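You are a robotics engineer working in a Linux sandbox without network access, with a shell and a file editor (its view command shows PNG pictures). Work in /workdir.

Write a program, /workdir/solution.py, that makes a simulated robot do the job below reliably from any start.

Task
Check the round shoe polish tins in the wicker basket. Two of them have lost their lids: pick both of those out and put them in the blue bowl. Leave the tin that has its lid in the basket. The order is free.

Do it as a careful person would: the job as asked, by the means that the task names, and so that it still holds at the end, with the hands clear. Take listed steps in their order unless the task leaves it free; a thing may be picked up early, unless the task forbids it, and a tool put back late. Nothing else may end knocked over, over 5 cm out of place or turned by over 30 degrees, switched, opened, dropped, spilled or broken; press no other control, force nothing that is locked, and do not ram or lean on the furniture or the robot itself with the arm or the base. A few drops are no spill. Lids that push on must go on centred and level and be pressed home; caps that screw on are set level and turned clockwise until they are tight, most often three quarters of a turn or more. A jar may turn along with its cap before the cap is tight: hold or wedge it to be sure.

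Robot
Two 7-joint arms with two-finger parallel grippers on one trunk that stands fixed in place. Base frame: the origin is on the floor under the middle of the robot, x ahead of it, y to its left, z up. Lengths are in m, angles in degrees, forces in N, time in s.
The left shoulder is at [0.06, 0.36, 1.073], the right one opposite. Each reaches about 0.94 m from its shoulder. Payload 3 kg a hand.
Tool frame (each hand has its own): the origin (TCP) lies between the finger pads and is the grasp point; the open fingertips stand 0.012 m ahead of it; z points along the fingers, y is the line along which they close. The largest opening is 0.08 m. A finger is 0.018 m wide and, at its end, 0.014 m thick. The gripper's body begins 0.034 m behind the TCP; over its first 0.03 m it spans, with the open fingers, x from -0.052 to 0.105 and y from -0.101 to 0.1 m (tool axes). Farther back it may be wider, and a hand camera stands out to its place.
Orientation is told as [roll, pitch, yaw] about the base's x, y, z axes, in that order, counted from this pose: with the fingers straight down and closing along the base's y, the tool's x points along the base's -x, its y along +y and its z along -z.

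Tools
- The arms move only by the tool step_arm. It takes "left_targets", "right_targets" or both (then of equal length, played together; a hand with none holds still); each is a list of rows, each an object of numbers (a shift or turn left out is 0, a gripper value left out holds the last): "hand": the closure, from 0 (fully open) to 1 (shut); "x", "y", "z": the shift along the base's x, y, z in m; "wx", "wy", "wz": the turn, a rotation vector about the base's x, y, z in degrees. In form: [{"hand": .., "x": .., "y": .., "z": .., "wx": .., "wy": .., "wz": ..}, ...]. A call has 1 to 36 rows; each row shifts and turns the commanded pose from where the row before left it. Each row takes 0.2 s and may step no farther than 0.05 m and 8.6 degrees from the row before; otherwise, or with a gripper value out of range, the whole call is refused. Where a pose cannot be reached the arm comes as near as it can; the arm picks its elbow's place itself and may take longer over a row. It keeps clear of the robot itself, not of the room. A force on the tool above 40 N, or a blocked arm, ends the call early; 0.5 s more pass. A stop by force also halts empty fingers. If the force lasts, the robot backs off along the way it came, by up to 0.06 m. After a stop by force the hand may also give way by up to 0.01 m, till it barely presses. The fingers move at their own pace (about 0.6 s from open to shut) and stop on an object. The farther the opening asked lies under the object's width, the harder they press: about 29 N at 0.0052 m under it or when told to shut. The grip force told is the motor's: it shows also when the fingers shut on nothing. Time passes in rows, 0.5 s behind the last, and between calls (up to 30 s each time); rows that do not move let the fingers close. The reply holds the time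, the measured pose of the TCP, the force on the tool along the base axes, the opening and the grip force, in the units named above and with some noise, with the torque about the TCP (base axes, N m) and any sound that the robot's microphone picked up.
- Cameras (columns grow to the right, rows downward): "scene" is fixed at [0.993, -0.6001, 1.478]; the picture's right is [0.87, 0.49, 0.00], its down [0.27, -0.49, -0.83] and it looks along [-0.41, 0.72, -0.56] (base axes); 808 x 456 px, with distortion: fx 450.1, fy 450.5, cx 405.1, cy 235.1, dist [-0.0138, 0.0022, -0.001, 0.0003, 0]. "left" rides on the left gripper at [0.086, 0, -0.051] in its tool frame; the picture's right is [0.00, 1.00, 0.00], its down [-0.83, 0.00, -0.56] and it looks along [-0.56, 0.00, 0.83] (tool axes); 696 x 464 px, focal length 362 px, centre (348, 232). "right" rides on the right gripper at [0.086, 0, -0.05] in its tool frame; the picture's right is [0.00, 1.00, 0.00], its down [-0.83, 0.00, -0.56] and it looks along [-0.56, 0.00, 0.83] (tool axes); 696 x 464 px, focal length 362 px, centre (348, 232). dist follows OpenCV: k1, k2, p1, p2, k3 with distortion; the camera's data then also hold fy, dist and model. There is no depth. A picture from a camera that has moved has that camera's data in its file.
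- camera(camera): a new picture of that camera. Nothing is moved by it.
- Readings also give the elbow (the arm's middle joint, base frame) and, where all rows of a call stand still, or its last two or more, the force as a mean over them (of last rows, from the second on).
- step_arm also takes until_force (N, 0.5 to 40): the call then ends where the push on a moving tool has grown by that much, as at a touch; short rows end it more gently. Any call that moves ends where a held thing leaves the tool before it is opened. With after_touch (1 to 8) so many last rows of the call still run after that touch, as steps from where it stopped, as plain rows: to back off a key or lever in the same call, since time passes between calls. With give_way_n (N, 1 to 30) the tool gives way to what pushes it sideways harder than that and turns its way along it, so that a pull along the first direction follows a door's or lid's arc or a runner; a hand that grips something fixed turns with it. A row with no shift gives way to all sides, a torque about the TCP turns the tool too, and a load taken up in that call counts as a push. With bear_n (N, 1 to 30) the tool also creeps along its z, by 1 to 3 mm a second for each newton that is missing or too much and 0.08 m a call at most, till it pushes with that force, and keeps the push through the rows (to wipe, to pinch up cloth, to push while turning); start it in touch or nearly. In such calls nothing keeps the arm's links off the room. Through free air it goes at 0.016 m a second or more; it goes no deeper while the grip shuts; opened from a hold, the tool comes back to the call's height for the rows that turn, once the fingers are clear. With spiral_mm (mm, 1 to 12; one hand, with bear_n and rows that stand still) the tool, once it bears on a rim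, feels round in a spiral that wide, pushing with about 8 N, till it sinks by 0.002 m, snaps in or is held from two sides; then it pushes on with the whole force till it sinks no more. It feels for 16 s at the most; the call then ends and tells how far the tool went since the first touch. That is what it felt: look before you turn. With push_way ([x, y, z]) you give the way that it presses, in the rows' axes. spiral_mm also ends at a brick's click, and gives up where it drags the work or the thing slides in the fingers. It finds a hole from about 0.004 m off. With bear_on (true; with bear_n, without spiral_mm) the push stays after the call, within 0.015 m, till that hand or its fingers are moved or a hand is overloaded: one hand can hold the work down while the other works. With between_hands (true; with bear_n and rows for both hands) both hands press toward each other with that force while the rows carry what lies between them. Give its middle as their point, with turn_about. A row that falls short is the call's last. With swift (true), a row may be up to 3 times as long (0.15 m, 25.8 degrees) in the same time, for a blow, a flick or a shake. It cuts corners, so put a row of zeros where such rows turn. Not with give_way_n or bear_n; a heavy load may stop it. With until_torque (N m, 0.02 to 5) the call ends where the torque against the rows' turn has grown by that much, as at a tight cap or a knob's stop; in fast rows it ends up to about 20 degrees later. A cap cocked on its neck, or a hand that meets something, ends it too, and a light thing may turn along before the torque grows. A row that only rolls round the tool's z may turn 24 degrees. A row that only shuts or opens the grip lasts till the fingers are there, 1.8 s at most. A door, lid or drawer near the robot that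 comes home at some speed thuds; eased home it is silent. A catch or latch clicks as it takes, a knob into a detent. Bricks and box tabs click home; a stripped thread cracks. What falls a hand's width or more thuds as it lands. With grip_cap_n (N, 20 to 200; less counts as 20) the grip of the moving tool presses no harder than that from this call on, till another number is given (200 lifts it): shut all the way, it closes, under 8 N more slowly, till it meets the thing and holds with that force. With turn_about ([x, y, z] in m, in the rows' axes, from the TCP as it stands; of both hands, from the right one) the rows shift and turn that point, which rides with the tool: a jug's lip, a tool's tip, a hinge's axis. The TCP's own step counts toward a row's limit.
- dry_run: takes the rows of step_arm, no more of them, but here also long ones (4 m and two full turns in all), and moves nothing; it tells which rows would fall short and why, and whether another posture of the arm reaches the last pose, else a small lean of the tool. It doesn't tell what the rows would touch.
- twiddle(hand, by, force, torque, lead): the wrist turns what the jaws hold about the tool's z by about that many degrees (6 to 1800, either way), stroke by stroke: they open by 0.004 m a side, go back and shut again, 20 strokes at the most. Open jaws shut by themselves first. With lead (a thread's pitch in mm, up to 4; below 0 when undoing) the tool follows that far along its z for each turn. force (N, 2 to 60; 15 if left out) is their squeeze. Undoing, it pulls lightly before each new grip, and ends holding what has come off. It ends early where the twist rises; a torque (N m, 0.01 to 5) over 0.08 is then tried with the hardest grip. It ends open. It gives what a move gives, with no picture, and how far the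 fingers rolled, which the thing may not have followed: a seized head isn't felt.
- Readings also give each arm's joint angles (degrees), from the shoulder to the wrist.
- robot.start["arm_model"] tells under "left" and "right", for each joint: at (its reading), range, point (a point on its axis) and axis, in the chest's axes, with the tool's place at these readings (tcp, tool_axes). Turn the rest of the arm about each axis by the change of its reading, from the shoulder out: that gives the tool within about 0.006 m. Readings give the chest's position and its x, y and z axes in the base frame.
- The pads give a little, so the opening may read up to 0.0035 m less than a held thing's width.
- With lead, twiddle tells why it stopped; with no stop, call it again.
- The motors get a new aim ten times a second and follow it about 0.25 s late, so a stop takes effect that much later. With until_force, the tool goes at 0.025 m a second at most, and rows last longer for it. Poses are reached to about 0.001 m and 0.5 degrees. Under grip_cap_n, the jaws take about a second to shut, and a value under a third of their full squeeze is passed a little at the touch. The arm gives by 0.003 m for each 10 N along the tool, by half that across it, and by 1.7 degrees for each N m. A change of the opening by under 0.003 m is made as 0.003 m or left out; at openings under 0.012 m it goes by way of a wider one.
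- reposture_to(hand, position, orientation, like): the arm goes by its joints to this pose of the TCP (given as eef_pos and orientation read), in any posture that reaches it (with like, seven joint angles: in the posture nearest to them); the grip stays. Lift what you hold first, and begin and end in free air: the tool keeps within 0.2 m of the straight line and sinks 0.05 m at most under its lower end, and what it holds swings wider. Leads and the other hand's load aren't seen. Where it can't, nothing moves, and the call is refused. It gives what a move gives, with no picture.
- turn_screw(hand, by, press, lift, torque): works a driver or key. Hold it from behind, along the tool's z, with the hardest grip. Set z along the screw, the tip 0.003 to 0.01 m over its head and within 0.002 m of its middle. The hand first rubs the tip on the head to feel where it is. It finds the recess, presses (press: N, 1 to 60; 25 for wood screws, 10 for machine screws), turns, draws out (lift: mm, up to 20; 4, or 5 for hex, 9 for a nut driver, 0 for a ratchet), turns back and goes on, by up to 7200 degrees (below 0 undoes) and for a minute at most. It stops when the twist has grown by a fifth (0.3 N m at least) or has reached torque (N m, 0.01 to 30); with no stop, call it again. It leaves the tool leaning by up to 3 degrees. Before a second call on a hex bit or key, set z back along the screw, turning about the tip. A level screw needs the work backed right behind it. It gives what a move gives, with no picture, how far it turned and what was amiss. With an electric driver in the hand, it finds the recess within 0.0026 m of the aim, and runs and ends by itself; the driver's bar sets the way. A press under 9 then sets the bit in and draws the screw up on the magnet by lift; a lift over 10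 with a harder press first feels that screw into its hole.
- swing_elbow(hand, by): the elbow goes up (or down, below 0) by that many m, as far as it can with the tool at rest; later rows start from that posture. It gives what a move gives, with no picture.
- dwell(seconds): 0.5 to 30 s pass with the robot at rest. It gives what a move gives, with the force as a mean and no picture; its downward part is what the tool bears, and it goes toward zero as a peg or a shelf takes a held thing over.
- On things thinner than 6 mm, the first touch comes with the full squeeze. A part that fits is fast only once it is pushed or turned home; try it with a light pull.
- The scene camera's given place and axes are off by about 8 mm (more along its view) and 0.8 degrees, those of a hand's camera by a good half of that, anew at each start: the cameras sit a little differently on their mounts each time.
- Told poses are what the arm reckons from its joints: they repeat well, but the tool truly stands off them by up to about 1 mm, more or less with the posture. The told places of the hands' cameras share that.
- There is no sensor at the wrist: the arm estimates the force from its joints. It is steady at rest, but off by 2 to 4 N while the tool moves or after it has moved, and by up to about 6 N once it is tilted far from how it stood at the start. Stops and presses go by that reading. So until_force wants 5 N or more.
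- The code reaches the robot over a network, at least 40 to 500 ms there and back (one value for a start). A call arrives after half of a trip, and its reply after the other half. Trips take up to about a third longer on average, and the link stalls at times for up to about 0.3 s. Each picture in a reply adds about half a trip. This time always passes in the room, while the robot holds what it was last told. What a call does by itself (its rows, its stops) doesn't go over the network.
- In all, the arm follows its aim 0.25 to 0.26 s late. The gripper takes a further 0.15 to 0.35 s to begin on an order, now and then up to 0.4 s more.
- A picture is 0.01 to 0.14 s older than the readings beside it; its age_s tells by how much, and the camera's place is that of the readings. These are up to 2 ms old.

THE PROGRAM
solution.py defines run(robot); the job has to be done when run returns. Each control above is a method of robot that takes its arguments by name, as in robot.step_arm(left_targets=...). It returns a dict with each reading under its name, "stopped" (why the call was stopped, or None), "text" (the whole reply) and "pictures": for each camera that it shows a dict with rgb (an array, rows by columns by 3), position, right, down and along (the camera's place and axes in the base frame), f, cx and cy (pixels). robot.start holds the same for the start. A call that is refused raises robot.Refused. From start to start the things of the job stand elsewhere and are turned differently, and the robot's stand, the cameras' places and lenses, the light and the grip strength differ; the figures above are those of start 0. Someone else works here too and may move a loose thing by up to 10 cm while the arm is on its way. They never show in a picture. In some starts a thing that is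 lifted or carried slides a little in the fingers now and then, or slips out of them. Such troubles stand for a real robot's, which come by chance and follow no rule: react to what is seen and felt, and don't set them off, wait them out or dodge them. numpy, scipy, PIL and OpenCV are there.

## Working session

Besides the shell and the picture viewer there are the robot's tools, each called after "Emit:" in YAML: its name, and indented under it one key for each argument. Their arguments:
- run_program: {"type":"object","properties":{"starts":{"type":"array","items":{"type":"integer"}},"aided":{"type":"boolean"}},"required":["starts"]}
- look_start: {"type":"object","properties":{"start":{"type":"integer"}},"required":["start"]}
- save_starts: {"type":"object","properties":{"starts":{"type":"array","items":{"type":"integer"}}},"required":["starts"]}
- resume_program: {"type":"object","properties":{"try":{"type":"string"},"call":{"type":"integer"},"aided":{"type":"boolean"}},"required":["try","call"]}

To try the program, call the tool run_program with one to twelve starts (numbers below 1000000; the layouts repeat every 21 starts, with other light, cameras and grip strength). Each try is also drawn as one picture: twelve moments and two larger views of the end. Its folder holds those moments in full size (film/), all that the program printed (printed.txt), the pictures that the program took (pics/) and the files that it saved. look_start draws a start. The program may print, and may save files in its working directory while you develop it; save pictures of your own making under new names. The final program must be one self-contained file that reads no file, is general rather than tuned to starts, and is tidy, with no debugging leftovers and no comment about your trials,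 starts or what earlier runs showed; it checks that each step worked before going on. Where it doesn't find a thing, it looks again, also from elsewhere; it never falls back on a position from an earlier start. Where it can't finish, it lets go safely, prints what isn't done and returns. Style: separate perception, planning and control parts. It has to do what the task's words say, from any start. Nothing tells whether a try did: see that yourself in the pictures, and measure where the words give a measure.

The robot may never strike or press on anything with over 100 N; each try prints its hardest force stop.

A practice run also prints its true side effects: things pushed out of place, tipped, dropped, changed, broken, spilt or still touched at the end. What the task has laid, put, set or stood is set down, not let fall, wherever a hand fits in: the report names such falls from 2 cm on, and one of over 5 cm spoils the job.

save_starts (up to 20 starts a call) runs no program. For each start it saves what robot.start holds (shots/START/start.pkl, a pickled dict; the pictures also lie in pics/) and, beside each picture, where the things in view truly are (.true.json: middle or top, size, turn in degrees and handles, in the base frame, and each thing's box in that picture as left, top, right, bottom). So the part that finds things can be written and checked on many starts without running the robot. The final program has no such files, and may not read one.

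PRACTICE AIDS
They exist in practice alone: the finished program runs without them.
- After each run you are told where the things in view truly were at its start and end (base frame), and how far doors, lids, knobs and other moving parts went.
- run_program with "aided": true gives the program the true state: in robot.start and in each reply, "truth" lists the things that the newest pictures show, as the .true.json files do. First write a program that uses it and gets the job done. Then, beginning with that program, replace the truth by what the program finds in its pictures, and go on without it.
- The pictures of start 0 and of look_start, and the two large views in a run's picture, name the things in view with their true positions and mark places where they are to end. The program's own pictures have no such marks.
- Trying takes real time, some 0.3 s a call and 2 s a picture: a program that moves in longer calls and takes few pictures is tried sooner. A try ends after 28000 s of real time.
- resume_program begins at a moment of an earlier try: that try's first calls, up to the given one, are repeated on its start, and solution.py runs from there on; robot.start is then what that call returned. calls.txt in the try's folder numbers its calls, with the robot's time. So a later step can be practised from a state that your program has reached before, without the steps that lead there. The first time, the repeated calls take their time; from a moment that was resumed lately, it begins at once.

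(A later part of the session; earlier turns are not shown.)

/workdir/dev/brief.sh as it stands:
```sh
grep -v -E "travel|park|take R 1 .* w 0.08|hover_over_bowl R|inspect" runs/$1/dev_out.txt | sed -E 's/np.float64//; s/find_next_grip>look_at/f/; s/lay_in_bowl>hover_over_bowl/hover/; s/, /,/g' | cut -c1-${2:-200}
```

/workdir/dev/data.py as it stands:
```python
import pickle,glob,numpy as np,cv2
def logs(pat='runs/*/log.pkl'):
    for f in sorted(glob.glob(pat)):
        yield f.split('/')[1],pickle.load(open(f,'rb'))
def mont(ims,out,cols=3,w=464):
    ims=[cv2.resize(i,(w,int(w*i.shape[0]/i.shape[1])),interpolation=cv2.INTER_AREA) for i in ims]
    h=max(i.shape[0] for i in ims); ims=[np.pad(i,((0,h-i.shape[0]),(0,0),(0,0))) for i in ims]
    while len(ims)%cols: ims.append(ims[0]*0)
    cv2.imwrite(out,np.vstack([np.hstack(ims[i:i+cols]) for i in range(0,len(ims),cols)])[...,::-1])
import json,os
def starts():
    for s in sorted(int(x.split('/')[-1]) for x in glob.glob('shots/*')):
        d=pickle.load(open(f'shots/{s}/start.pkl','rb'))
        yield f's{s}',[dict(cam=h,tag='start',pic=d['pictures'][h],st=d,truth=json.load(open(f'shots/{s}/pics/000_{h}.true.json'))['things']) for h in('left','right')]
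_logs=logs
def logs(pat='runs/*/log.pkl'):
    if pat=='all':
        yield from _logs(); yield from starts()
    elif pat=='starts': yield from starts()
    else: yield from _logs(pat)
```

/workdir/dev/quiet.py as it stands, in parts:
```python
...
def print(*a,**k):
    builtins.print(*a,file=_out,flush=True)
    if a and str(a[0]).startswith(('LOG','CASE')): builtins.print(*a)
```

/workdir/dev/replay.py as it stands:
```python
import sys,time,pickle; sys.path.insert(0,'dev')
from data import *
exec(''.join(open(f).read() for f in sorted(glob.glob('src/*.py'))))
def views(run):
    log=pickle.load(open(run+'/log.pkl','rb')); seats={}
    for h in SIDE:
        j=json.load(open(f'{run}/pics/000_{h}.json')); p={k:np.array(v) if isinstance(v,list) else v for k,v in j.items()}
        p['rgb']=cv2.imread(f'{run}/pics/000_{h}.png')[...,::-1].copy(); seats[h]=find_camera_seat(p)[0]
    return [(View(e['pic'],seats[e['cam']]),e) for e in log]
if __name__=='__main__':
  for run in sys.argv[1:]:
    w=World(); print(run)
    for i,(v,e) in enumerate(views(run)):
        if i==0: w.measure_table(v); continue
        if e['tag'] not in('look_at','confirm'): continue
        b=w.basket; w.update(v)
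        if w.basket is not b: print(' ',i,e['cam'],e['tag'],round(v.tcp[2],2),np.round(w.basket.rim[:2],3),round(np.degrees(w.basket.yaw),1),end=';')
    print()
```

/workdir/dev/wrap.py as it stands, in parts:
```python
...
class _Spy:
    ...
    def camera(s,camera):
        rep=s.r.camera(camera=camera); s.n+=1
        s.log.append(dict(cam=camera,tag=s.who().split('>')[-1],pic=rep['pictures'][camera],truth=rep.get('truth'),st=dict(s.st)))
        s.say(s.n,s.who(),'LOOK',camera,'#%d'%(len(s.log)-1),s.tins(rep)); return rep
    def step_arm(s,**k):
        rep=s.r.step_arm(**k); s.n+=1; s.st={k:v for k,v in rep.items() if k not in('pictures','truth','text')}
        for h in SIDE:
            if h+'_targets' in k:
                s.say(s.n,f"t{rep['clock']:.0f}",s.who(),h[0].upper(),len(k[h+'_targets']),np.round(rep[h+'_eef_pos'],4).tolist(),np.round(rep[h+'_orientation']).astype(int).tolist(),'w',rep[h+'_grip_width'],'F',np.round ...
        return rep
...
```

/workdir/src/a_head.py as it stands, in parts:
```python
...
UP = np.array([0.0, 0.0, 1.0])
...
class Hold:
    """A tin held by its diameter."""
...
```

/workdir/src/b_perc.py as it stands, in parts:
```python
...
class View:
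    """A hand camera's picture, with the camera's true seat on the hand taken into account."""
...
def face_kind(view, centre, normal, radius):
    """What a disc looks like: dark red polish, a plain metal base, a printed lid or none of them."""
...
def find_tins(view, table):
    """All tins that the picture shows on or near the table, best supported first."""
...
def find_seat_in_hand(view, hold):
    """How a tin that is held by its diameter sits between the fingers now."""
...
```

Emit:
run_program:
  starts: [1,16,30,93,135,10,21,42]
  aided: true

```text
start 1: the program ran to its end; ended at 212 s after 111 calls; force stops 0; side effects: none; picture: runs/016_start1/film.png
truly, at the start (base frame, m): brown shoe polish tin middle [0.732, -0.145, 0.875], turned -90.0 degrees; drip bowl middle [0.71, 0.133, 0.915], turned 79.0 degrees; brown shoe polish tin middle [0.765, -0.22, 0.875], turned -90.0 degrees; black shoe polish tin lid middle [0.709, -0.278, 0.883], turned -90.0 degrees; black shoe polish tin middle [0.709, -0.278, 0.875], turned -90.0 degrees; welcome basket middle [0.747, -0.2, 0.882], turned -90.0 degrees
truly, at the end (base frame, m): brown shoe polish tin middle [0.732, 0.123, 0.894], turned -55.0 degrees; drip bowl middle [0.71, 0.133, 0.915], turned 79.0 degrees; brown shoe polish tin middle [0.726, 0.129, 0.874], turned -59.0 degrees; black shoe polish tin lid middle [0.709, -0.278, 0.883], turned -90.0 degrees; black shoe polish tin middle [0.709, -0.278, 0.875], turned -90.0 degrees
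truly, parts that move: battery tester spring contact slides from 0 (shut) to 2 (open) mm: -0 at the start, -0 to -0 on the way, -0 at the end; battery charger switch turns from -7 (shut) to 7 (open) degrees: -7 at the start, -7 to -7 on the way, -7 at the end; UV steriliser start button slides from 0 (shut) to 2 (open) mm: -0 at the start, -0 to -0 on the way, -0 at the end
Trying again: the tin is not where it was.
Trying again: the tin slipped out of the right hand.
Trying again: the tin slipped out of the right hand.
Trying again: the tin slipped out of the right hand.
Trying again: the tin slipped out of the right hand.
Done: both lidless tins are in the bowl.

start 16: the program ran to its end; ended at 131 s after 60 calls; force stops 0; side effects: brown shoe polish tin was dropped, not set down; brown shoe polish tin was let fall 13 cm into its place; picture: runs/016_start16/film.png
truly, at the start (base frame, m): brown shoe polish tin middle [0.767, -0.095, 0.875], turned -90.0 degrees; drip bowl middle [0.687, 0.306, 0.915], turned -25.0 degrees; brown shoe polish tin middle [0.8, -0.17, 0.875], turned -90.0 degrees; black shoe polish tin lid middle [0.744, -0.228, 0.883], turned -90.0 degrees; black shoe polish tin middle [0.744, -0.228, 0.875], turned -90.0 degrees
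truly, at the end (base frame, m): drip bowl middle [0.688, 0.306, 0.915], turned -24.0 degrees; brown shoe polish tin middle [0.687, 0.333, 0.891], turned -11.0 degrees; black shoe polish tin lid middle [0.744, -0.228, 0.883], turned -90.0 degrees
truly, parts that move: UV steriliser start button slides from 0 (shut) to 2 (open) mm: -0 at the start, -0 to -0 on the way, -0 at the end; battery charger switch turns from -7 (shut) to 7 (open) degrees: -7 at the start, -7 to -7 on the way, -7 at the end; battery tester spring contact slides from 0 (shut) to 2 (open) mm: -0 at the start, -0 to -0 on the way, -0 at the end; ultrasonic cleaner start button slides from 0 (shut) to 2 (open) mm: -0 at the start, -0 to -0 on the way, -0 at the end; ultrasonic cleaner timer turns from 0 (shut) to 120 (open) degrees: 0 at the start, 0 to 0 on the way, 0 at the end; battery charger spring contact slides from 0 (shut) to 2 (open) mm: -0 at the start, -0 to -0 on the way, -0 at the end
Trying again: the tin slipped out of the left hand.
Done: both lidless tins are in the bowl.

start 30: the program ran to its end; ended at 159 s after 79 calls; force stops 0; side effects: none; picture: runs/016_start30/film.png
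truly, at the start (base frame, m): brown shoe polish tin middle [0.715, -0.105, 0.875], turned -90.0 degrees; drip bowl middle [0.685, 0.358, 0.915], turned -54.0 degrees; brown shoe polish tin middle [0.748, -0.18, 0.875], turned -90.0 degrees; black shoe polish tin lid middle [0.692, -0.238, 0.883], turned -90.0 degrees; black shoe polish tin middle [0.692, -0.238, 0.875], turned -90.0 degrees; welcome basket middle [0.73, -0.16, 0.882], turned -90.0 degrees
truly, at the end (base frame, m): brown shoe polish tin middle [0.682, 0.36, 0.894], turned -57.0 degrees; drip bowl middle [0.685, 0.358, 0.915], turned -54.0 degrees; brown shoe polish tin middle [0.684, 0.351, 0.874], turned -34.0 degrees; black shoe polish tin lid middle [0.692, -0.238, 0.883], turned -90.0 degrees; black shoe polish tin middle [0.692, -0.238, 0.875], turned -90.0 degrees
truly, parts that move: UV steriliser start button slides from 0 (shut) to 2 (open) mm: -0 at the start, -0 to -0 on the way, -0 at the end; battery charger switch turns from -7 (shut) to 7 (open) degrees: -7 at the start, -7 to -7 on the way, -7 at the end; ultrasonic cleaner timer turns from 0 (shut) to 120 (open) degrees: 0 at the start, 0 to 0 on the way, 0 at the end; ultrasonic cleaner start button slides from 0 (shut) to 2 (open) mm: -0 at the start, -0 to -0 on the way, -0 at the end
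Trying again: the tin is not where it was.
Trying again: the tin slipped out of the right hand.
Done: both lidless tins are in the bowl.

start 93: the program ran to its end; ended at 245 s after 128 calls; force stops 0; side effects: none; picture: runs/016_start93/film.png
truly, at the start (base frame, m): brown shoe polish tin middle [0.715, -0.105, 0.875], turned -90.0 degrees; drip bowl middle [0.685, 0.358, 0.915], turned -54.0 degrees; brown shoe polish tin middle [0.748, -0.18, 0.875], turned -90.0 degrees; black shoe polish tin lid middle [0.692, -0.238, 0.883], turned -90.0 degrees; black shoe polish tin middle [0.692, -0.238, 0.875], turned -90.0 degrees; welcome basket middle [0.73, -0.16, 0.882], turned -90.0 degrees
truly, at the end (base frame, m): brown shoe polish tin middle [0.672, 0.365, 0.894], turned -55.0 degrees; drip bowl middle [0.684, 0.359, 0.915], turned -53.0 degrees; black shoe polish tin lid middle [0.692, -0.238, 0.883], turned -90.0 degrees; black shoe polish tin middle [0.692, -0.238, 0.875], turned -90.0 degrees
truly, parts that move: UV steriliser start button slides from 0 (shut) to 2 (open) mm: -0 at the start, -0 to -0 on the way, -0 at the end; battery charger switch turns from -7 (shut) to 7 (open) degrees: -7 at the start, -7 to -7 on the way, -7 at the end; battery tester spring contact slides from 0 (shut) to 2 (open) mm: -0 at the start, -0 to -0 on the way, -0 at the end; ultrasonic cleaner timer turns from 0 (shut) to 120 (open) degrees: 0 at the start, 0 to 0 on the way, 0 at the end; ultrasonic cleaner start button slides from 0 (shut) to 2 (open) mm: -0 at the start, -0 to -0 on the way, -0 at the end
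Trying again: the tin slipped out of the right hand.
Trying again: the tin slipped out of the right hand.
Trying again: the tin slipped out of the right hand.
Trying again: the tin slipped out of the right hand.
Done: both lidless tins are in the bowl.

start 135: the program ran to its end; ended at 183 s after 90 calls; force stops 0; side effects: none; picture: runs/016_start135/film.png
truly, at the start (base frame, m): brown shoe polish tin middle [0.715, -0.105, 0.875], turned -90.0 degrees; drip bowl middle [0.685, 0.358, 0.915], turned -54.0 degrees; brown shoe polish tin middle [0.748, -0.18, 0.875], turned -90.0 degrees; black shoe polish tin lid middle [0.692, -0.238, 0.883], turned -90.0 degrees
truly, at the end (base frame, m): brown shoe polish tin middle [0.682, 0.334, 0.894], turned -80.0 degrees; drip bowl middle [0.685, 0.357, 0.915], turned -53.0 degrees; brown shoe polish tin middle [0.682, 0.342, 0.874], turned -34.0 degrees; medicine cabinet left code dial middle [0.475, -0.791, 1.24], turned to 0.0 degrees (shut 0.0, open 120.0); black shoe polish tin lid middle [0.692, -0.238, 0.883], turned -90.0 degrees; black shoe polish tin middle [0.692, -0.238, 0.875], turned -90.0 degrees; medicine cabinet door middle [0.401, -0.803, 1.385], turned to 0.0 degrees (shut 0.0, open 95.0)
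truly, parts that move: medicine cabinet left code dial turns from 0 (shut) to 120 (open) degrees: 0 at the start, 0 to 0 on the way, 0 at the end; medicine cabinet door turns from 0 (shut) to 95 (open) degrees: 0 at the start, 0 to 0 on the way, 0 at the end; UV steriliser start button slides from 0 (shut) to 2 (open) mm: -0 at the start, -0 to -0 on the way, -0 at the end; battery charger switch turns from -7 (shut) to 7 (open) degrees: -7 at the start, -7 to -7 on the way, -7 at the end; ultrasonic cleaner timer turns from 0 (shut) to 120 (open) degrees: 0 at the start, 0 to 0 on the way, 0 at the end
Trying again: the tin is not where it was.
Trying again: the tin slipped out of the right hand.
Trying again: the tin slipped out of the right hand.
Done: both lidless tins are in the bowl.

start 10: the program ran to its end; ended at 124 s after 61 calls; force stops 0; side effects: none; picture: runs/016_start10/film.png
truly, at the start (base frame, m): brown shoe polish tin middle [0.715, -0.109, 0.875], turned -90.0 degrees; drip bowl middle [0.685, 0.148, 0.915], turned -80.0 degrees; brown shoe polish tin middle [0.748, -0.184, 0.875], turned -90.0 degrees; black shoe polish tin lid middle [0.692, -0.242, 0.883], turned -90.0 degrees
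truly, at the end (base frame, m): brown shoe polish tin middle [0.68, 0.169, 0.874], turned 39.0 degrees; drip bowl middle [0.685, 0.151, 0.915], turned -80.0 degrees; brown shoe polish tin middle [0.682, 0.173, 0.894], turned -19.0 degrees; black shoe polish tin lid middle [0.692, -0.242, 0.883], turned -90.0 degrees; black shoe polish tin middle [0.692, -0.242, 0.875], turned -90.0 degrees
truly, parts that move: UV steriliser start button slides from 0 (shut) to 2 (open) mm: -0 at the start, -0 to -0 on the way, -0 at the end; battery charger switch turns from -7 (shut) to 7 (open) degrees: -7 at the start, -7 to -7 on the way, -7 at the end; ultrasonic cleaner start button slides from 0 (shut) to 2 (open) mm: -0 at the start, -0 to -0 on the way, -0 at the end
Done: both lidless tins are in the bowl.

start 21: the program ran to its end; ended at 620 s after 227 calls; force stops 0; side effects: brown shoe polish tin was let fall 4 cm into its place; picture: runs/016_start21/film.png
truly, at the start (base frame, m): brown shoe polish tin middle [0.806, -0.095, 0.875], turned -90.0 degrees; drip bowl middle [0.777, 0.233, 0.915], turned 155.0 degrees; brown shoe polish tin middle [0.839, -0.17, 0.875], turned -90.0 degrees
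truly, at the end (base frame, m): brown shoe polish tin middle [0.791, 0.247, 0.874], turned 4.0 degrees; drip bowl middle [0.777, 0.233, 0.915], turned 155.0 degrees; brown shoe polish tin middle [0.784, -0.095, 0.875], turned -69.0 degrees
truly, parts that move: ultrasonic cleaner start button slides from 0 (shut) to 2 (open) mm: -0 at the start, -0 to -0 on the way, -0 at the end; ultrasonic cleaner timer turns from 0 (shut) to 120 (open) degrees: 0 at the start, 0 to 0 on the way, 0 at the end; battery tester spring contact slides from 0 (shut) to 2 (open) mm: -0 at the start, -0 to -0 on the way, -0 at the end; UV steriliser start button slides from 0 (shut) to 2 (open) mm: -0 at the start, -0 to -0 on the way, -0 at the end; battery charger switch turns from -7 (shut) to 7 (open) degrees: -7 at the start, -7 to -7 on the way, -7 at the end
Trying again: the left hand did not close on the tin's faces.
Trying again: the tin slipped out of the right hand.
Trying again: the tin slipped out of the right hand.
Trying again: the tin slipped out of the right hand.
Trying again: the tin is not where it was.
Trying again: the tin is not where it was.
Trying again: the tin is not where it was.
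Trying again: the tin is not where it was.
Trying again: the tin is not where it was.
Trying again: the tin is not where it was.
Trying again: the tin is not where it was.
Trying again: the tin is not where it was.
Trying again: the tin is not where it was.
Trying again: the tin is not where it was.
Trying again: the tin is not where it was.
Trying again: the tin is not where it was.
Trying again: the tin is not where it was.
Trying again: the tin is not where it was.
Trying again: the tin is not where it was.
Trying again: the tin is not where it was.
Trying again: the tin is not where it was.
Trying again: the tin is not where it was.
Trying again: the tin is not where it was.
Trying again: the tin is not where it was.
Trying again: the tin is not where it was.
Trying again: the tin is not where it was.
Trying again: the tin is not where it was.
Trying again: the tin is not where it was.
Trying again: the tin is not where it was.
Trying again: the tin is not where it was.
Trying again: the tin is not where it was.
Trying again: the tin is not where it was.
Trying again: the tin is not where it was.
Trying again: the tin is not where it was.
Trying again: the tin is not where it was.
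Trying again: the tin is not where it was.
Trying again: the tin is not where it was.
Trying again: the tin is not where it was.
Trying again: the tin is not where it was.
Not done: 1 lidless tin(s) not in the bowl.

start 42: the program ran to its end; ended at 142 s after 61 calls; force stops 0; side effects: none; picture: runs/016_start42/film.png
truly, at the start (base frame, m): brown shoe polish tin middle [0.806, -0.095, 0.875], turned -90.0 degrees; drip bowl middle [0.777, 0.233, 0.915], turned 155.0 degrees; brown shoe polish tin middle [0.839, -0.17, 0.875], turned -90.0 degrees
truly, at the end (base frame, m): brown shoe polish tin middle [0.786, 0.247, 0.874], turned 47.0 degrees; drip bowl middle [0.777, 0.234, 0.915], turned 155.0 degrees; brown shoe polish tin middle [0.771, 0.23, 0.894], turned -9.0 degrees
truly, parts that move: ultrasonic cleaner start button slides from 0 (shut) to 2 (open) mm: -0 at the start, -0 to -0 on the way, -0 at the end; ultrasonic cleaner timer turns from 0 (shut) to 120 (open) degrees: 0 at the start, 0 to 0 on the way, 0 at the end; battery tester spring contact slides from 0 (shut) to 2 (open) mm: -0 at the start, -0 to -0 on the way, -0 at the end; UV steriliser start button slides from 0 (shut) to 2 (open) mm: -0 at the start, -0 to -0 on the way, -0 at the end; battery charger switch turns from -7 (shut) to 7 (open) degrees: -7 at the start, -7 to -7 on the way, -7 at the end; battery charger spring contact slides from 0 (shut) to 2 (open) mm: -0 at the start, -0 to -0 on the way, -0 at the end; ultrasonic cleaner lid turns from 0 (shut) to 100 (open) degrees: -0 at the start, -0 to -0 on the way, -0 at the end
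Done: both lidless tins are in the bowl.
```

```bash
cd /workdir; bash dev/brief.sh 016_start16 230 | sed -n '/^39 /,/^58 /p'; echo; bash dev/brief.sh 016_start21 230 | grep -n -E "hand_over|set_down|check|PLAN|offer" | head -44
```

```text
39 hand_over LOOK right #10 [0.685,0.292,0.874]/0 [0.688,0.306,0.915]/0 [0.673,0.291,1.023]/45
40 t87 hand_over L 1 [0.4808,0.4009,1.2037] [0,0,0] w 0.0381 F [1,0,1] 
41 t90 hand_over L 10 [0.6886,0.3316,1.0662] [-45,0,-20] w 0.0381 F [-1,2,-1] 
42 t92 hand_over L 6 [0.6819,0.3126,1.0474] [-45,0,-20] w 0.0381 F [1,1,0] 
43 t93 hand_over L 1 [0.6813,0.3127,1.0472] [-45,0,-20] w 0.0194 F [2,2,0] 
44 t94 hand_over>release R 1 [0.6721,0.2872,1.0292] [0,-45,69] w 0.0799 F [-1,0,0] 
45 t96 hand_over R 2 [0.657,0.2478,1.0715] [0,-45,69] w 0.0799 F [0,0,-1] 
46 t100 hover L 18 [0.6869,0.2713,1.0542] [0,0,0] w 0.0194 F [-1,1,-1] 
47 hover LOOK left #11 [0.685,0.292,0.874]/0 [0.688,0.306,0.915]/0 [0.687,0.271,1.02]/90
48 t106 lay_in_bowl L 24 [0.6881,0.2717,0.9534] [0,0,0] w 0.0194 F [-1,0,2] stopped in row 23 (left hand): the force on the tool changed by as muc
49 t109 lay_in_bowl L 6 [0.6883,0.3156,0.9554] [0,0,0] w 0.0313 F [0,0,-1] 
50 t110 lay_in_bowl L 2 [0.688,0.3158,1.0046] [0,0,0] w 0.0313 F [-1,1,-2] 
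51 t112 lay_in_bowl L 1 [0.6879,0.3158,1.0044] [0,0,0] w 0.0799 F [-1,1,-1] 
56 f LOOK right #13 [0.686,0.294,0.874]/0 [0.688,0.306,0.915]/0 [0.687,0.333,0.891]/31
   PLAN [] bowl [0.6868 0.3052 0.97  ] [([-0.001,0.027,-0.082],30),([-0.002,-0.013,-0.099],0)] -> None
59 f LOOK left #14 [0.686,0.294,0.874]/0 [0.688,0.306,0.915]/0 [0.687,0.333,0.891]/31
   PLAN [] bowl [0.6868 0.3052 0.97  ] [([-0.001,0.027,-0.082],30),([-0.002,-0.013,-0.099],0)] -> None

4:   PLAN [('polish',[0.806,-0.095,0.876],0,False),('polish',[0.839,-0.171,0.876],0,False)] bowl [0.7783 0.2336 0.9711] [] -> ('right','offer',-45,0,0,(1.3),None)
10:15 t37 offer R 24 [0.7457,0.2055,1.03] [0,-45,70] w 0.0703 F [-4,-4,-1] 
11:16 hand_over LOOK right #5 [0.747,0.21,1.024]/45 [0.777,0.233,0.915]/0 [0.839,-0.17,0.875]/0
12:17 t39 hand_over L 1 [0.4799,0.3996,1.2046] [0,0,0] w 0.0374 F [-1,-2,-1] 
13:18 t42 hand_over L 10 [0.7616,0.2511,1.07] [-45,0,-20] w 0.0374 F [-1,0,1] 
14:19 t44 hand_over L 6 [0.7555,0.2328,1.0503] [-44,0,-20] w 0.0374 F [-2,0,1] 
15:20 t46 hand_over L 1 [0.7556,0.2326,1.0507] [-44,0,-20] w 0.0192 F [0,2,1] 
16:21 t48 hand_over>release R 1 [0.7453,0.2056,1.0301] [0,-45,70] w 0.0799 F [-4,-1,0] 
17:22 t50 hand_over R 2 [0.731,0.167,1.0728] [0,-45,70] w 0.0799 F [-3,-1,1] 
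25:   PLAN [('polish',[0.839,-0.169,0.877],0,False)] bowl [0.7792 0.234  0.9711] [([0.015,0.014,-0.1],0)] -> ('right','offer',15,0,0.006,(1.6),None)
31:40 t92 offer R 17 [0.7463,0.2019,1.0313] [0,-45,70] w 0.0701 F [-2,-3,0] 
32:41 hand_over LOOK right #11 [0.791,0.247,0.874]/0 [0.777,0.233,0.915]/0 [0.748,0.21,1.029]/45
33:42 t95 hand_over L 1 [0.4787,0.3998,1.2034] [0,0,0] w 0.0379 F [-1,-1,-1] 
34:43 t98 hand_over L 10 [0.7619,0.2489,1.0756] [-44,0,-20] w 0.0379 F [-2,-1,0] 
35:44 t100 hand_over L 6 [0.7572,0.2339,1.0561] [-44,0,-20] w 0.0382 F [1,4,3] 
36:45 t101 hand_over L 1 [0.7583,0.2364,1.0561] [-44,0,-20] w 0.0 F [1,7,3] 
40:50 t113 recover>set_down R 13 [0.8036,-0.1009,0.9355] [0,0,34] w 0.0617 F [-2,0,0] 
41:51 t116 recover>set_down R 12 [0.8038,-0.1,0.8949] [0,0,35] w 0.0617 F [-1,0,0] stopped in row 11 (right hand): the force on the tool changed by as mu
42:52 t117 recover>set_down>release R 1 [0.8038,-0.1,0.895] [0,0,35] w 0.0797 F [-1,0,0] 
44:   PLAN [('polish',[0.797,-0.105,0.876],0,False)] bowl [0.7792 0.234  0.9711] [([0.015,0.014,-0.1],0)] -> ('right','offer',30,0,0,(0.9),None)
50:61 t135 offer R 15 [0.7887,-0.0523,1.0108] [4,-6,36] w 0.0485 F [-3,-1,0] stopped in row 6 (right hand): the held thing left the tool; the comma heard: thud
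51:62 t136 offer>check_hold R 1 [0.7888,-0.0524,1.0108] [4,-6,36] w 0.0 F [-3,-1,0] 
54:   PLAN [('polish',[0.797,-0.105,0.876],0,False)] bowl [0.7792 0.234  0.9711] [([0.015,0.014,-0.1],0)] -> ('right','offer',30,0,0,(1.1),None)
60:72 t156 offer R 15 [0.7965,-0.1003,1.0055] [0,-1,30] w 0.0038 F [-2,0,0] stopped in row 5 (right hand): the held thing left the tool; the comma
61:73 t157 offer>check_hold R 1 [0.7964,-0.1002,1.0056] [0,-1,30] w 0.0 F [-2,2,-1] 
64:   PLAN [('polish',[0.784,-0.097,0.876],0,False)] bowl [0.7792 0.234  0.9711] [([0.015,0.014,-0.1],0)] -> ('right','offer',-30,0,-0.006,(4.7),None)
71:84 t177 offer R 25 [0.7892,-0.0995,1.0042] [0,0,-29] w 0.0 F [-2,1,0] stopped in row 5 (right hand): the held thing left the tool; the comma
72:85 t178 offer>check_hold R 1 [0.7891,-0.0996,1.0042] [0,0,-29] w 0.0 F [-2,0,0] 
75:   PLAN [('polish',[0.784,-0.096,0.876],0,False)] bowl [0.7792 0.234  0.9711] [([0.015,0.014,-0.1],0)] -> ('right','offer',150,-5,0.006,(5.4),None)
78:   PLAN [('polish',[0.784,-0.095,0.876],0,False)] bowl [0.7792 0.234  0.9711] [([0.015,0.014,-0.1],0)] -> ('right','offer',150,-5,0.006,(5.2),None)
81:   PLAN [('polish',[0.784,-0.095,0.876],0,False)] bowl [0.7792 0.234  0.9711] [([0.015,0.014,-0.1],0)] -> ('right','offer',150,-5,0.006,(5.3),None)
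84:   PLAN [('polish',[0.784,-0.095,0.876],0,False)] bowl [0.7792 0.234  0.9711] [([0.015,0.014,-0.1],0)] -> ('right','offer',150,-5,0.006,(5.6),None)
87:   PLAN [('polish',[0.784,-0.096,0.876],0,False)] bowl [0.7792 0.234  0.9711] [([0.015,0.014,-0.1],0)] -> ('right','offer',150,-5,0.006,(5.5),None)
90:   PLAN [('polish',[0.784,-0.096,0.876],0,False)] bowl [0.7792 0.234  0.9711] [([0.015,0.014,-0.1],0)] -> ('right','offer',150,-5,0.006,(5.7),None)
93:   PLAN [('polish',[0.784,-0.096,0.876],0,False)] bowl [0.7792 0.234  0.9711] [([0.015,0.014,-0.1],0)] -> ('right','offer',150,-5,0.006,(5.3),None)
96:   PLAN [('polish',[0.784,-0.096,0.876],0,False)] bowl [0.7792 0.234  0.9711] [([0.015,0.014,-0.1],0)] -> ('right','offer',150,-5,0.006,(5.1),None)
99:   PLAN [('polish',[0.784,-0.096,0.876],0,False)] bowl [0.7792 0.234  0.9711] [([0.015,0.014,-0.1],0)] -> ('right','offer',150,-5,0.006,(5.2),None)
102:   PLAN [('polish',[0.784,-0.096,0.876],0,False)] bowl [0.7792 0.234  0.9711] [([0.015,0.014,-0.1],0)] -> ('right','offer',150,-5,0.006,(5.1),None)
105:   PLAN [('polish',[0.785,-0.095,0.876],0,False)] bowl [0.7792 0.234  0.9711] [([0.015,0.014,-0.1],0)] -> ('right','offer',150,-5,0.006,(5.4),None)
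108:   PLAN [('polish',[0.784,-0.095,0.876],0,False)] bowl [0.7792 0.234  0.9711] [([0.015,0.014,-0.1],0)] -> ('right','offer',150,-5,0.006,(5.3),None)
111:   PLAN [('polish',[0.784,-0.095,0.876],0,False)] bowl [0.7792 0.234  0.9711] [([0.015,0.014,-0.1],0)] -> ('right','offer',150,-5,0.006,(5.5),None)
114:   PLAN [('polish',[0.784,-0.095,0.876],0,False)] bowl [0.7792 0.234  0.9711] [([0.015,0.014,-0.1],0)] -> ('right','offer',150,-5,0.006,(5.3),None)
117:   PLAN [('polish',[0.784,-0.095,0.876],0,False)] bowl [0.7792 0.234  0.9711] [([0.015,0.014,-0.1],0)] -> ('right','offer',150,-5,0.006,(5.4),None)
120:   PLAN [('polish',[0.784,-0.096,0.876],0,False)] bowl [0.7792 0.234  0.9711] [([0.015,0.014,-0.1],0)] -> ('right','offer',150,-5,0.006,(5.5),None)
```

```bash
cd /workdir && grep -h "left the tool" runs/016*/dev_out.txt | cut -c1-150; grep -E "LOOK" runs/016_start21/dev_out.txt | sed -n '28,36p' | cut -c1-170
```

```text
21 t43 offer R 17 [0.7537, -0.1412, 1.0113] [0, 0, 53] w 0.0 F [-2, -1, -1] stopped in row 7 (right hand): the held thing left the tool; the comma hea
32 t63 offer R 17 [0.7665, -0.2137, 1.0009] [0, 0, 40] w 0.0054 F [-1, 1, 0] stopped in row 4 (right hand): the held thing left the tool; the comma
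68 t133 offer R 14 [0.7511, -0.096, 1.0092] [0, 0, 70] w 0.0 F [0, 0, 0] stopped in row 5 (right hand): the held thing left the tool; the comma
79 t151 offer R 16 [0.7704, -0.1422, 0.9909] [0, -5, 45] w 0.0313 F [-2, 0, 1] stopped in row 4 (right hand): the held thing left the tool; the comma
46 t95 offer R 15 [0.7447, -0.0965, 0.9898] [0, 0, 55] w 0.0 F [0, -1, -1] stopped in row 4 (right hand): the held thing left the tool; the comma
57 t116 offer R 15 [0.7291, -0.0484, 1.0083] [0, 0, 67] w 0.0 F [2, 0, -1] stopped in row 6 (right hand): the held thing left the tool; the comma
23 t53 lay_in_bowl>hover_over_bowl L 18 [0.6854, 0.2706, 1.0542] [0, 0, 0] w 0.0 F [0, 1, -2] stopped in row 12 (left hand): the held thing left the t
23 t53 lay_in_bowl>hover_over_bowl R 18 [0.5483, -0.1479, 1.152] [12, -13, 26] w 0.0799 F [0, 2, 0] stopped in row 12 (left hand): the held thing left
61 t135 offer R 15 [0.7887, -0.0523, 1.0108] [4, -6, 36] w 0.0485 F [-3, -1, 0] stopped in row 6 (right hand): the held thing left the tool; the comma
72 t156 offer R 15 [0.7965, -0.1003, 1.0055] [0, -1, 30] w 0.0038 F [-2, 0, 0] stopped in row 5 (right hand): the held thing left the tool; the comma
84 t177 offer R 25 [0.7892, -0.0995, 1.0042] [0, 0, -29] w 0.0 F [-2, 1, 0] stopped in row 5 (right hand): the held thing left the tool; the comma
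46 t96 offer R 15 [0.7346, -0.0739, 1.0071] [0, 0, 56] w 0.0 F [-1, 1, 1] stopped in row 5 (right hand): the held thing left the tool; the comma
15 t30 offer R 25 [0.7048, -0.0407, 1.0092] [0, 0, -8] w 0.0512 F [2, 1, 1] stopped in row 9 (right hand): the held thing left the tool; the comma
26 t48 offer R 17 [0.7467, -0.1755, 1.0042] [0, 0, 16] w 0.0212 F [0, 0, 2] stopped in row 5 (right hand): the held thing left the tool; the comma
38 t67 offer R 17 [0.7475, -0.1816, 0.99] [0, 0, 15] w 0.0024 F [1, 1, 2] stopped in row 4 (right hand): the held thing left the tool; the comma
49 t85 offer R 17 [0.7398, -0.1387, 1.008] [0, 0, 23] w 0.0076 F [0, 2, 2] stopped in row 6 (right hand): the held thing left the tool; the comma
100 find_next_grip>look_at LOOK right #27 [0.791, 0.247, 0.874]/0 [0.777, 0.233, 0.915]/0 [0.784, -0.095, 0.875]/0
102 take>confirm LOOK right #28 [0.791, 0.247, 0.874]/0 [0.777, 0.233, 0.915]/0 [0.784, -0.095, 0.875]/0
104 find_next_grip>look_at LOOK right #29 [0.791, 0.247, 0.874]/0 [0.777, 0.233, 0.915]/0 [0.784, -0.095, 0.875]/0
106 take>confirm LOOK right #30 [0.791, 0.247, 0.874]/0 [0.777, 0.233, 0.915]/0 [0.784, -0.095, 0.875]/0
108 find_next_grip>look_at LOOK right #31 [0.791, 0.247, 0.874]/0 [0.777, 0.233, 0.915]/0 [0.784, -0.095, 0.875]/0
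110 take>confirm LOOK right #32 [0.791, 0.247, 0.874]/0 [0.777, 0.233, 0.915]/0 [0.784, -0.095, 0.875]/0
112 find_next_grip>look_at LOOK right #33 [0.791, 0.247, 0.874]/0 [0.777, 0.233, 0.915]/0 [0.784, -0.095, 0.875]/0
114 take>confirm LOOK right #34 [0.791, 0.247, 0.874]/0 [0.777, 0.233, 0.915]/0 [0.784, -0.095, 0.875]/0
116 find_next_grip>look_at LOOK right #35 [0.791, 0.247, 0.874]/0 [0.777, 0.233, 0.915]/0 [0.784, -0.095, 0.875]/0
```

```bash
cd /workdir && cat > dev/t2.py <<'EOF'
from replay import *
V=views('runs/016_start21')
ims=[]
for i in (4,5,10,11):
    v,e=V[i]; print(i,e['tag'],np.round(v.tcp,4))
    if e['tag']=='hand_over':
        tr=[t for t in e['truth'] if t['name'].startswith('brown') and t['centre'][2]>0.95][0]
        for x0 in (0,-0.006,0.006):
            h=find_seat_in_hand(v,Hold('polish',np.array([x0,0,0.004]),0.)); print('  ',x0,np.round(h.centre,4),round(np.degrees(h.droop),1),'true',np.round((tr['centre']-v.tcp)@v.tool_axes,4),tr['tilt'])
    else: print([(t.face,np.round(t.centre,4),t.score) for t in find_tins(v,0.86)])
v,e=V[28]; c=np.array([0.784,-0.095,0.885]); print(face_kind(v,c,UP,0.0314),[(t.face,np.round(t.centre,4),t.score) for t in find_tins(v,0.86)])
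mont([V[i][1]['pic']['rgb'] for i in (5,10,11,12,27,28)],'/tmp/m.png')
EOF
python3 dev/t2.py; sed -n '/^3[5-9] /,/^52 /p' runs/016_start21/dev_out.txt | cut -c1-170 | head -24
```

```text
4 confirm [ 0.8063 -0.0957  0.9088]
[('polish', array([ 0.806 , -0.0954,  0.8764]), 0.8333333333333334), ('polish', array([ 0.8394, -0.1719,  0.8756]), 0.5555555555555556)]
5 hand_over [0.7456 0.2061 1.0304]
   0 [-0.0004  0.      0.0061] -0.7 true [0.0016 0.     0.0074] 45
   -0.006 [-0.0005  0.      0.0061] -0.7 true [0.0016 0.     0.0074] 45
   0.006 [-0.0004  0.      0.0061] -0.6 true [0.0016 0.     0.0074] 45
10 confirm [ 0.8338 -0.1725  0.9108]
[('polish', array([ 0.8392, -0.17  ,  0.8764]), 0.8194444444444444), ('lid', array([ 0.7832, -0.229 ,  0.8775]), 0.5555555555555556)]
11 hand_over [0.7458 0.2027 1.0313]
   0 [-0.0056  0.      0.0053] -0.3 true [-0.0038  0.0004  0.007 ] 45
   -0.006 [-0.0056  0.      0.0053] -0.4 true [-0.0038  0.0004  0.007 ] 45
   0.006 [0.006 0.    0.004] 0.0 true [-0.0038  0.0004  0.007 ] 45
base [('base', array([ 0.7842, -0.0956,  0.8716]), 0.8611111111111112)]
35 take>confirm LOOK right #9 [0.791, 0.247, 0.874]/0 [0.777, 0.233, 0.915]/0 [0.839, -0.17, 0.875]/0
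36 t83 take R 10 [0.834, -0.1726, 0.9106] [0, 0, 15] w 0.0799 F [-2, -1, 2] 
37 take>confirm LOOK right #10 [0.791, 0.247, 0.874]/0 [0.777, 0.233, 0.915]/0 [0.839, -0.17, 0.875]/0
38 t86 take R 8 [0.8331, -0.1716, 0.8808] [0, 0, 15] w 0.0799 F [-2, 0, 1] 
39 t88 take R 1 [0.8332, -0.1718, 0.8807] [0, 0, 15] w 0.0703 F [-1, 0, 0] 
40 t92 offer R 17 [0.7463, 0.2019, 1.0313] [0, -45, 70] w 0.0701 F [-2, -3, 0] 
41 hand_over LOOK right #11 [0.791, 0.247, 0.874]/0 [0.777, 0.233, 0.915]/0 [0.748, 0.21, 1.029]/45
42 t95 hand_over L 1 [0.4787, 0.3998, 1.2034] [0, 0, 0] w 0.0379 F [-1, -1, -1] 
43 t98 hand_over L 10 [0.7619, 0.2489, 1.0756] [-44, 0, -20] w 0.0379 F [-2, -1, 0] 
44 t100 hand_over L 6 [0.7572, 0.2339, 1.0561] [-44, 0, -20] w 0.0382 F [1, 4, 3] 
45 t101 hand_over L 1 [0.7583, 0.2364, 1.0561] [-44, 0, -20] w 0.0 F [1, 7, 3] 
46 t103 recover>free_hands L 1 [0.7572, 0.2329, 1.0565] [-44, 0, -20] w 0.0379 F [-1, 1, 4] 
47 t104 recover>free_hands L 2 [0.7703, 0.2715, 1.0968] [-44, 0, -20] w 0.0379 F [-2, 0, 1] 
48 t106 recover>free_hands L 1 [0.7701, 0.2718, 1.0978] [-44, 0, -20] w 0.0799 F [-3, -1, 0] 
49 t109 recover>park L 9 [0.4811, 0.4003, 1.2034] [0, 0, 0] w 0.0799 F [0, -2, 0] 
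50 t113 recover>set_down R 13 [0.8036, -0.1009, 0.9355] [0, 0, 34] w 0.0617 F [-2, 0, 0] 
51 t116 recover>set_down R 12 [0.8038, -0.1, 0.8949] [0, 0, 35] w 0.0617 F [-1, 0, 0] stopped in row 11 (right hand): the force on the tool changed by as mu
52 t117 recover>set_down>release R 1 [0.8038, -0.1, 0.895] [0, 0, 35] w 0.0797 F [-1, 0, 0] 
```

View /tmp/m.png

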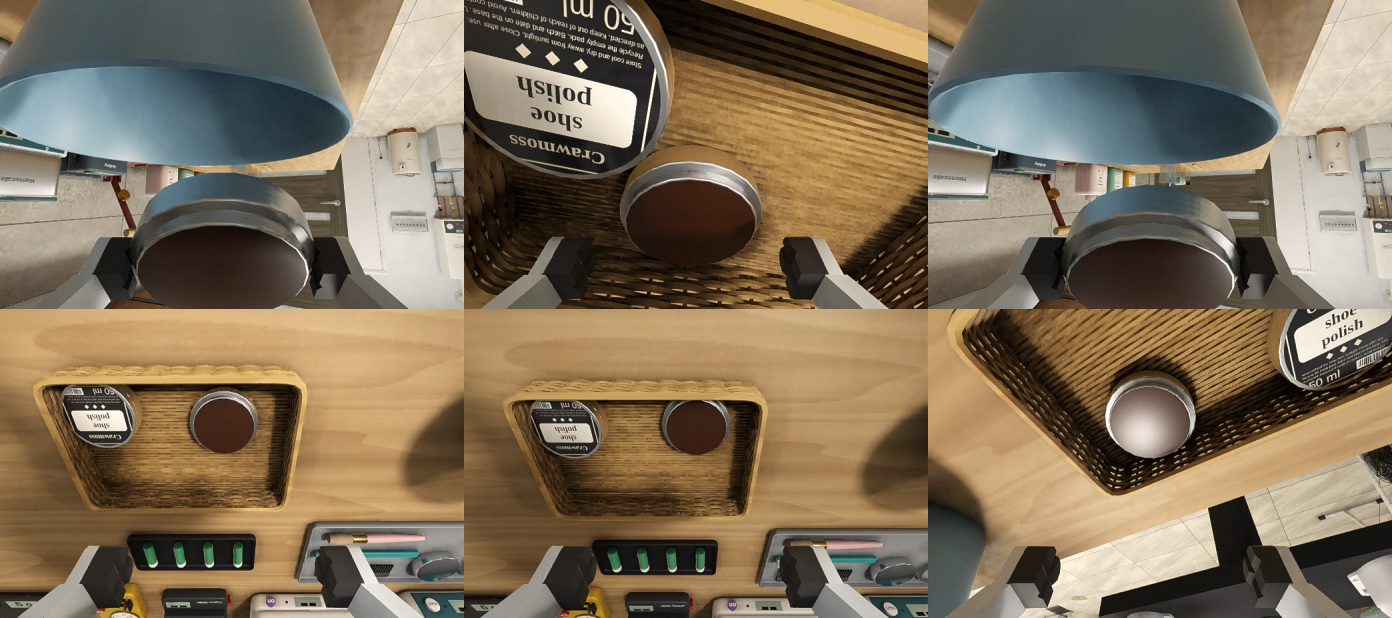

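```bash
cd /workdir && cat > solution.py <<'EOF'
import numpy as np
from scipy.spatial.transform import Rotation as R
def show(tag,robot,cam='left'):
    rep=robot.camera(camera=cam)
    print(tag,[(t['centre'],t['tilt'],t['yaw']) for t in rep['truth'] if t['name'].startswith('brown') and t['centre'][2]>0.9])
def run(robot):
    s=robot.start
    print(s['left_eef_pos'],s['left_orientation'],s['right_eef_pos'],s['right_orientation'],s['right_grip_width'],s['right_finger_force'])
    show('before',robot); show('before',robot,'right')
    z=(R.from_euler('xyz',s['left_orientation'],degrees=True).as_matrix()@np.diag([-1,1,-1.]))[:,2]
    for k in range(3):
        r=robot.step_arm(left_targets=[dict(x=z[0]*0.0047,y=z[1]*0.0047,z=z[2]*0.0047)]*2)
        print(r['left_eef_pos'],r['left_wrist_force'],r['right_grip_width'],r['right_wrist_force']); show('in',robot)
    show('end',robot,'right')
EOF
```

```text
(no output)
```

Emit:
resume_program:
  try: "runs/016_start21"
  call: 43
  aided: true

```text
start 21: the program ran to its end; ended at 104 s after 9 calls; force stops 0; side effects: brown shoe polish tin is still touched; picture: runs/017_start21/film.png
truly, at the start (base frame, m): brown shoe polish tin middle [0.806, -0.095, 0.875], turned -90.0 degrees; drip bowl middle [0.777, 0.233, 0.915], turned 155.0 degrees; brown shoe polish tin middle [0.839, -0.17, 0.875], turned -90.0 degrees
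truly, at the end (base frame, m): brown shoe polish tin middle [0.791, 0.247, 0.874], turned 4.0 degrees; drip bowl middle [0.777, 0.233, 0.915], turned 155.0 degrees; brown shoe polish tin middle [0.748, 0.208, 1.017], turned -29.0 degrees; make-up brush middle [0.988, 0.12, 0.872], turned -2.0 degrees; tap aerator middle [0.996, 0.3, 0.872], turned -90.0 degrees; gold ring middle [0.996, 0.35, 0.868], turned -90.0 degrees; cleaning tray middle [1.036, 0.2, 0.867], turned -90.0 degrees; toothbrush middle [1.031, 0.12, 0.873], turned -90.0 degrees; shower rose middle [1.061, 0.245, 0.872], turned -90.0 degrees; bangle middle [1.066, 0.33, 0.868], turned -90.0 degrees; comb middle [1.081, 0.115, 0.867], turned -90.0 degrees; welcome basket middle [0.821, -0.15, 0.882], turned -90.0 degrees; ultrasonic cleaner start button middle [1.147, 0.264, 0.894], slid to -0.0 (shut 0.0, open 0.002); rechargeable cell middle [1.031, -0.088, 0.871], turned -90.0 degrees; yellow sponge middle [0.99, 0.56, 0.876]; ultrasonic cleaner timer middle [1.141, 0.388, 0.891], turned to 0.0 degrees (shut 0.0, open 120.0)
truly, parts that move: ultrasonic cleaner start button slides from 0 (shut) to 2 (open) mm: -0 at the start, -0 to -0 on the way, -0 at the end; ultrasonic cleaner timer turns from 0 (shut) to 120 (open) degrees: 0 at the start, 0 to 0 on the way, 0 at the end; UV steriliser start button slides from 0 (shut) to 2 (open) mm: -0 at the start, -0 to -0 on the way, -0 at the end; battery charger switch turns from -7 (shut) to 7 (open) degrees: -7 at the start, -7 to -7 on the way, -7 at the end
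[0.7619, 0.2489, 1.0756] [-44.4, -0.1, -20.3] [0.7458, 0.2025, 1.0299] [-0.1, -45.1, 70.0] 0.0696 31.4
before [([0.748, 0.209, 1.018], 41, -29.0)]
before [([0.748, 0.209, 1.018], 41, -29.0)]
[0.7602, 0.2442, 1.0685] [-2.1, 0.2, 0.0] 0.0696 [-3.0, -0.9, 0.9]
in [([0.748, 0.21, 1.018], 41, -29.0)]
[0.7579, 0.2367, 1.0612] [-1.8, -1.2, 1.7] 0.0696 [-3.0, -1.1, 0.5]
in [([0.748, 0.209, 1.018], 41, -29.0)]
[0.7567, 0.2326, 1.0568] [1.6, 0.9, 3.3] 0.0696 [-5.0, -4.3, -2.0]
in [([0.748, 0.208, 1.017], 41, -29.0)]
end [([0.748, 0.208, 1.017], 41, -29.0)]
```

```bash
cd /workdir && grep -E "hand_over" runs/014_start11/dev_out.txt | head -6 | cut -c1-150; python3 - <<'EOF'
import sys; sys.path.insert(0,'dev')
from replay import *
R=[];L=[]
for run in sorted(glob.glob('runs/01[246]_start*')):
    for e in pickle.load(open(run+'/log.pkl','rb')):
        if e['tag'] in('hand_over','hover_over_bowl'):
            v=View(e['pic']); t=[t for t in e['truth'] if t['name'].startswith('brown') and t['centre'][2]>0.95]
            if t: (R if e['cam']=='right' else L).append(np.round(1e3*(t[0]['centre']-v.tcp)@v.tool_axes).astype(int)[[0,2]].tolist())
print(R);print(L)
EOF
cat > solution.py <<'EOF'
import numpy as np
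from scipy.spatial.transform import Rotation as R
def run(robot):
    s=robot.start
    A=R.from_euler('xyz',s['right_orientation'],degrees=True).as_matrix()@np.diag([-1,1,-1.])
    z=(R.from_euler('xyz',s['left_orientation'],degrees=True).as_matrix()@np.diag([-1,1,-1.]))[:,2]
    print(np.round((np.array(s['left_eef_pos'])-s['right_eef_pos'])@A,4))
    for k in range(9):
        r=robot.step_arm(left_targets=[dict(x=z[0]*0.0025,y=z[1]*0.0025,z=z[2]*0.0025)],until_force=6)
        print(np.round((np.array(r['left_eef_pos'])-r['right_eef_pos'])@A,4),r['left_wrist_force'],r['right_wrist_force'],r['stopped'])
        if r['stopped'] or np.linalg.norm(r['left_wrist_force'])>8: break
    robot.camera(camera='left'); robot.camera(camera='right')
EOF
```

```text
16 hand_over LOOK right #5 [0.743, 0.214, 1.027]/45 [0.774, 0.241, 0.915]/0 [0.803, -0.17, 0.875]/0
17 t36 hand_over L 1 [0.4811, 0.3996, 1.2037] [0, 0, 0] w 0.0384 F [-1, 1, -2] 
18 t39 hand_over L 10 [0.7567, 0.2546, 1.0711] [-44, 0, -20] w 0.0384 F [1, -1, -1] 
19 t41 hand_over L 6 [0.7502, 0.2368, 1.0525] [-44, 0, -20] w 0.0384 F [-1, 0, -3] 
20 t42 hand_over L 1 [0.7503, 0.2373, 1.0526] [-44, 0, -20] w 0.0192 F [0, 1, -2] 
21 t43 hand_over>release R 1 [0.7405, 0.2113, 1.03] [0, -45, 70] w 0.0799 F [2, -2, 4] 
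[[-6, 5], [2, 5], [1, 5], [2, 6], [2, 6], [-1, 8], [1, 6], [2, 4], [0, 6], [0, 5], [1, 6], [2, 5], [0, 5], [1, 5], [1, 4], [1, 5], [2, 5], [1, 5], [2, 6], [3, 8], [2, 5], [-1, 5], [1, 5], [-5, 5], [1, 4], [-1, 5], [2, 6], [2, 5], [0, 6], [-6, 5], [1, 4], [2, 5], [0, 5], [1, 4], [1, 4], [3, 6], [2, 7], [-4, 7], [1, 6], [-4, 11], [1, 6], [-4, 8], [1, 10], [5, 9]]
[[-1, 35], [-1, 35], [1, 34], [-1, 34], [0, 35], [1, 33], [1, 36], [-1, 35], [0, 34], [0, 33], [0, 34], [-1, 35], [2, 41], [1, 32], [-2, 35], [0, 34], [1, 35], [-1, 35], [-1, 39], [-1, 39], [1, 34], [-1, 34], [-1, 33], [0, 33], [0, 32], [1, 31], [-1, 35], [-1, 36], [-1, 35], [0, 33], [2, 34], [1, 35], [0, 33], [1, 33], [-1, 33], [1, 35], [0, 33], [0, 36], [1, 36], [0, 34], [1, 35], [0, 34]]
```

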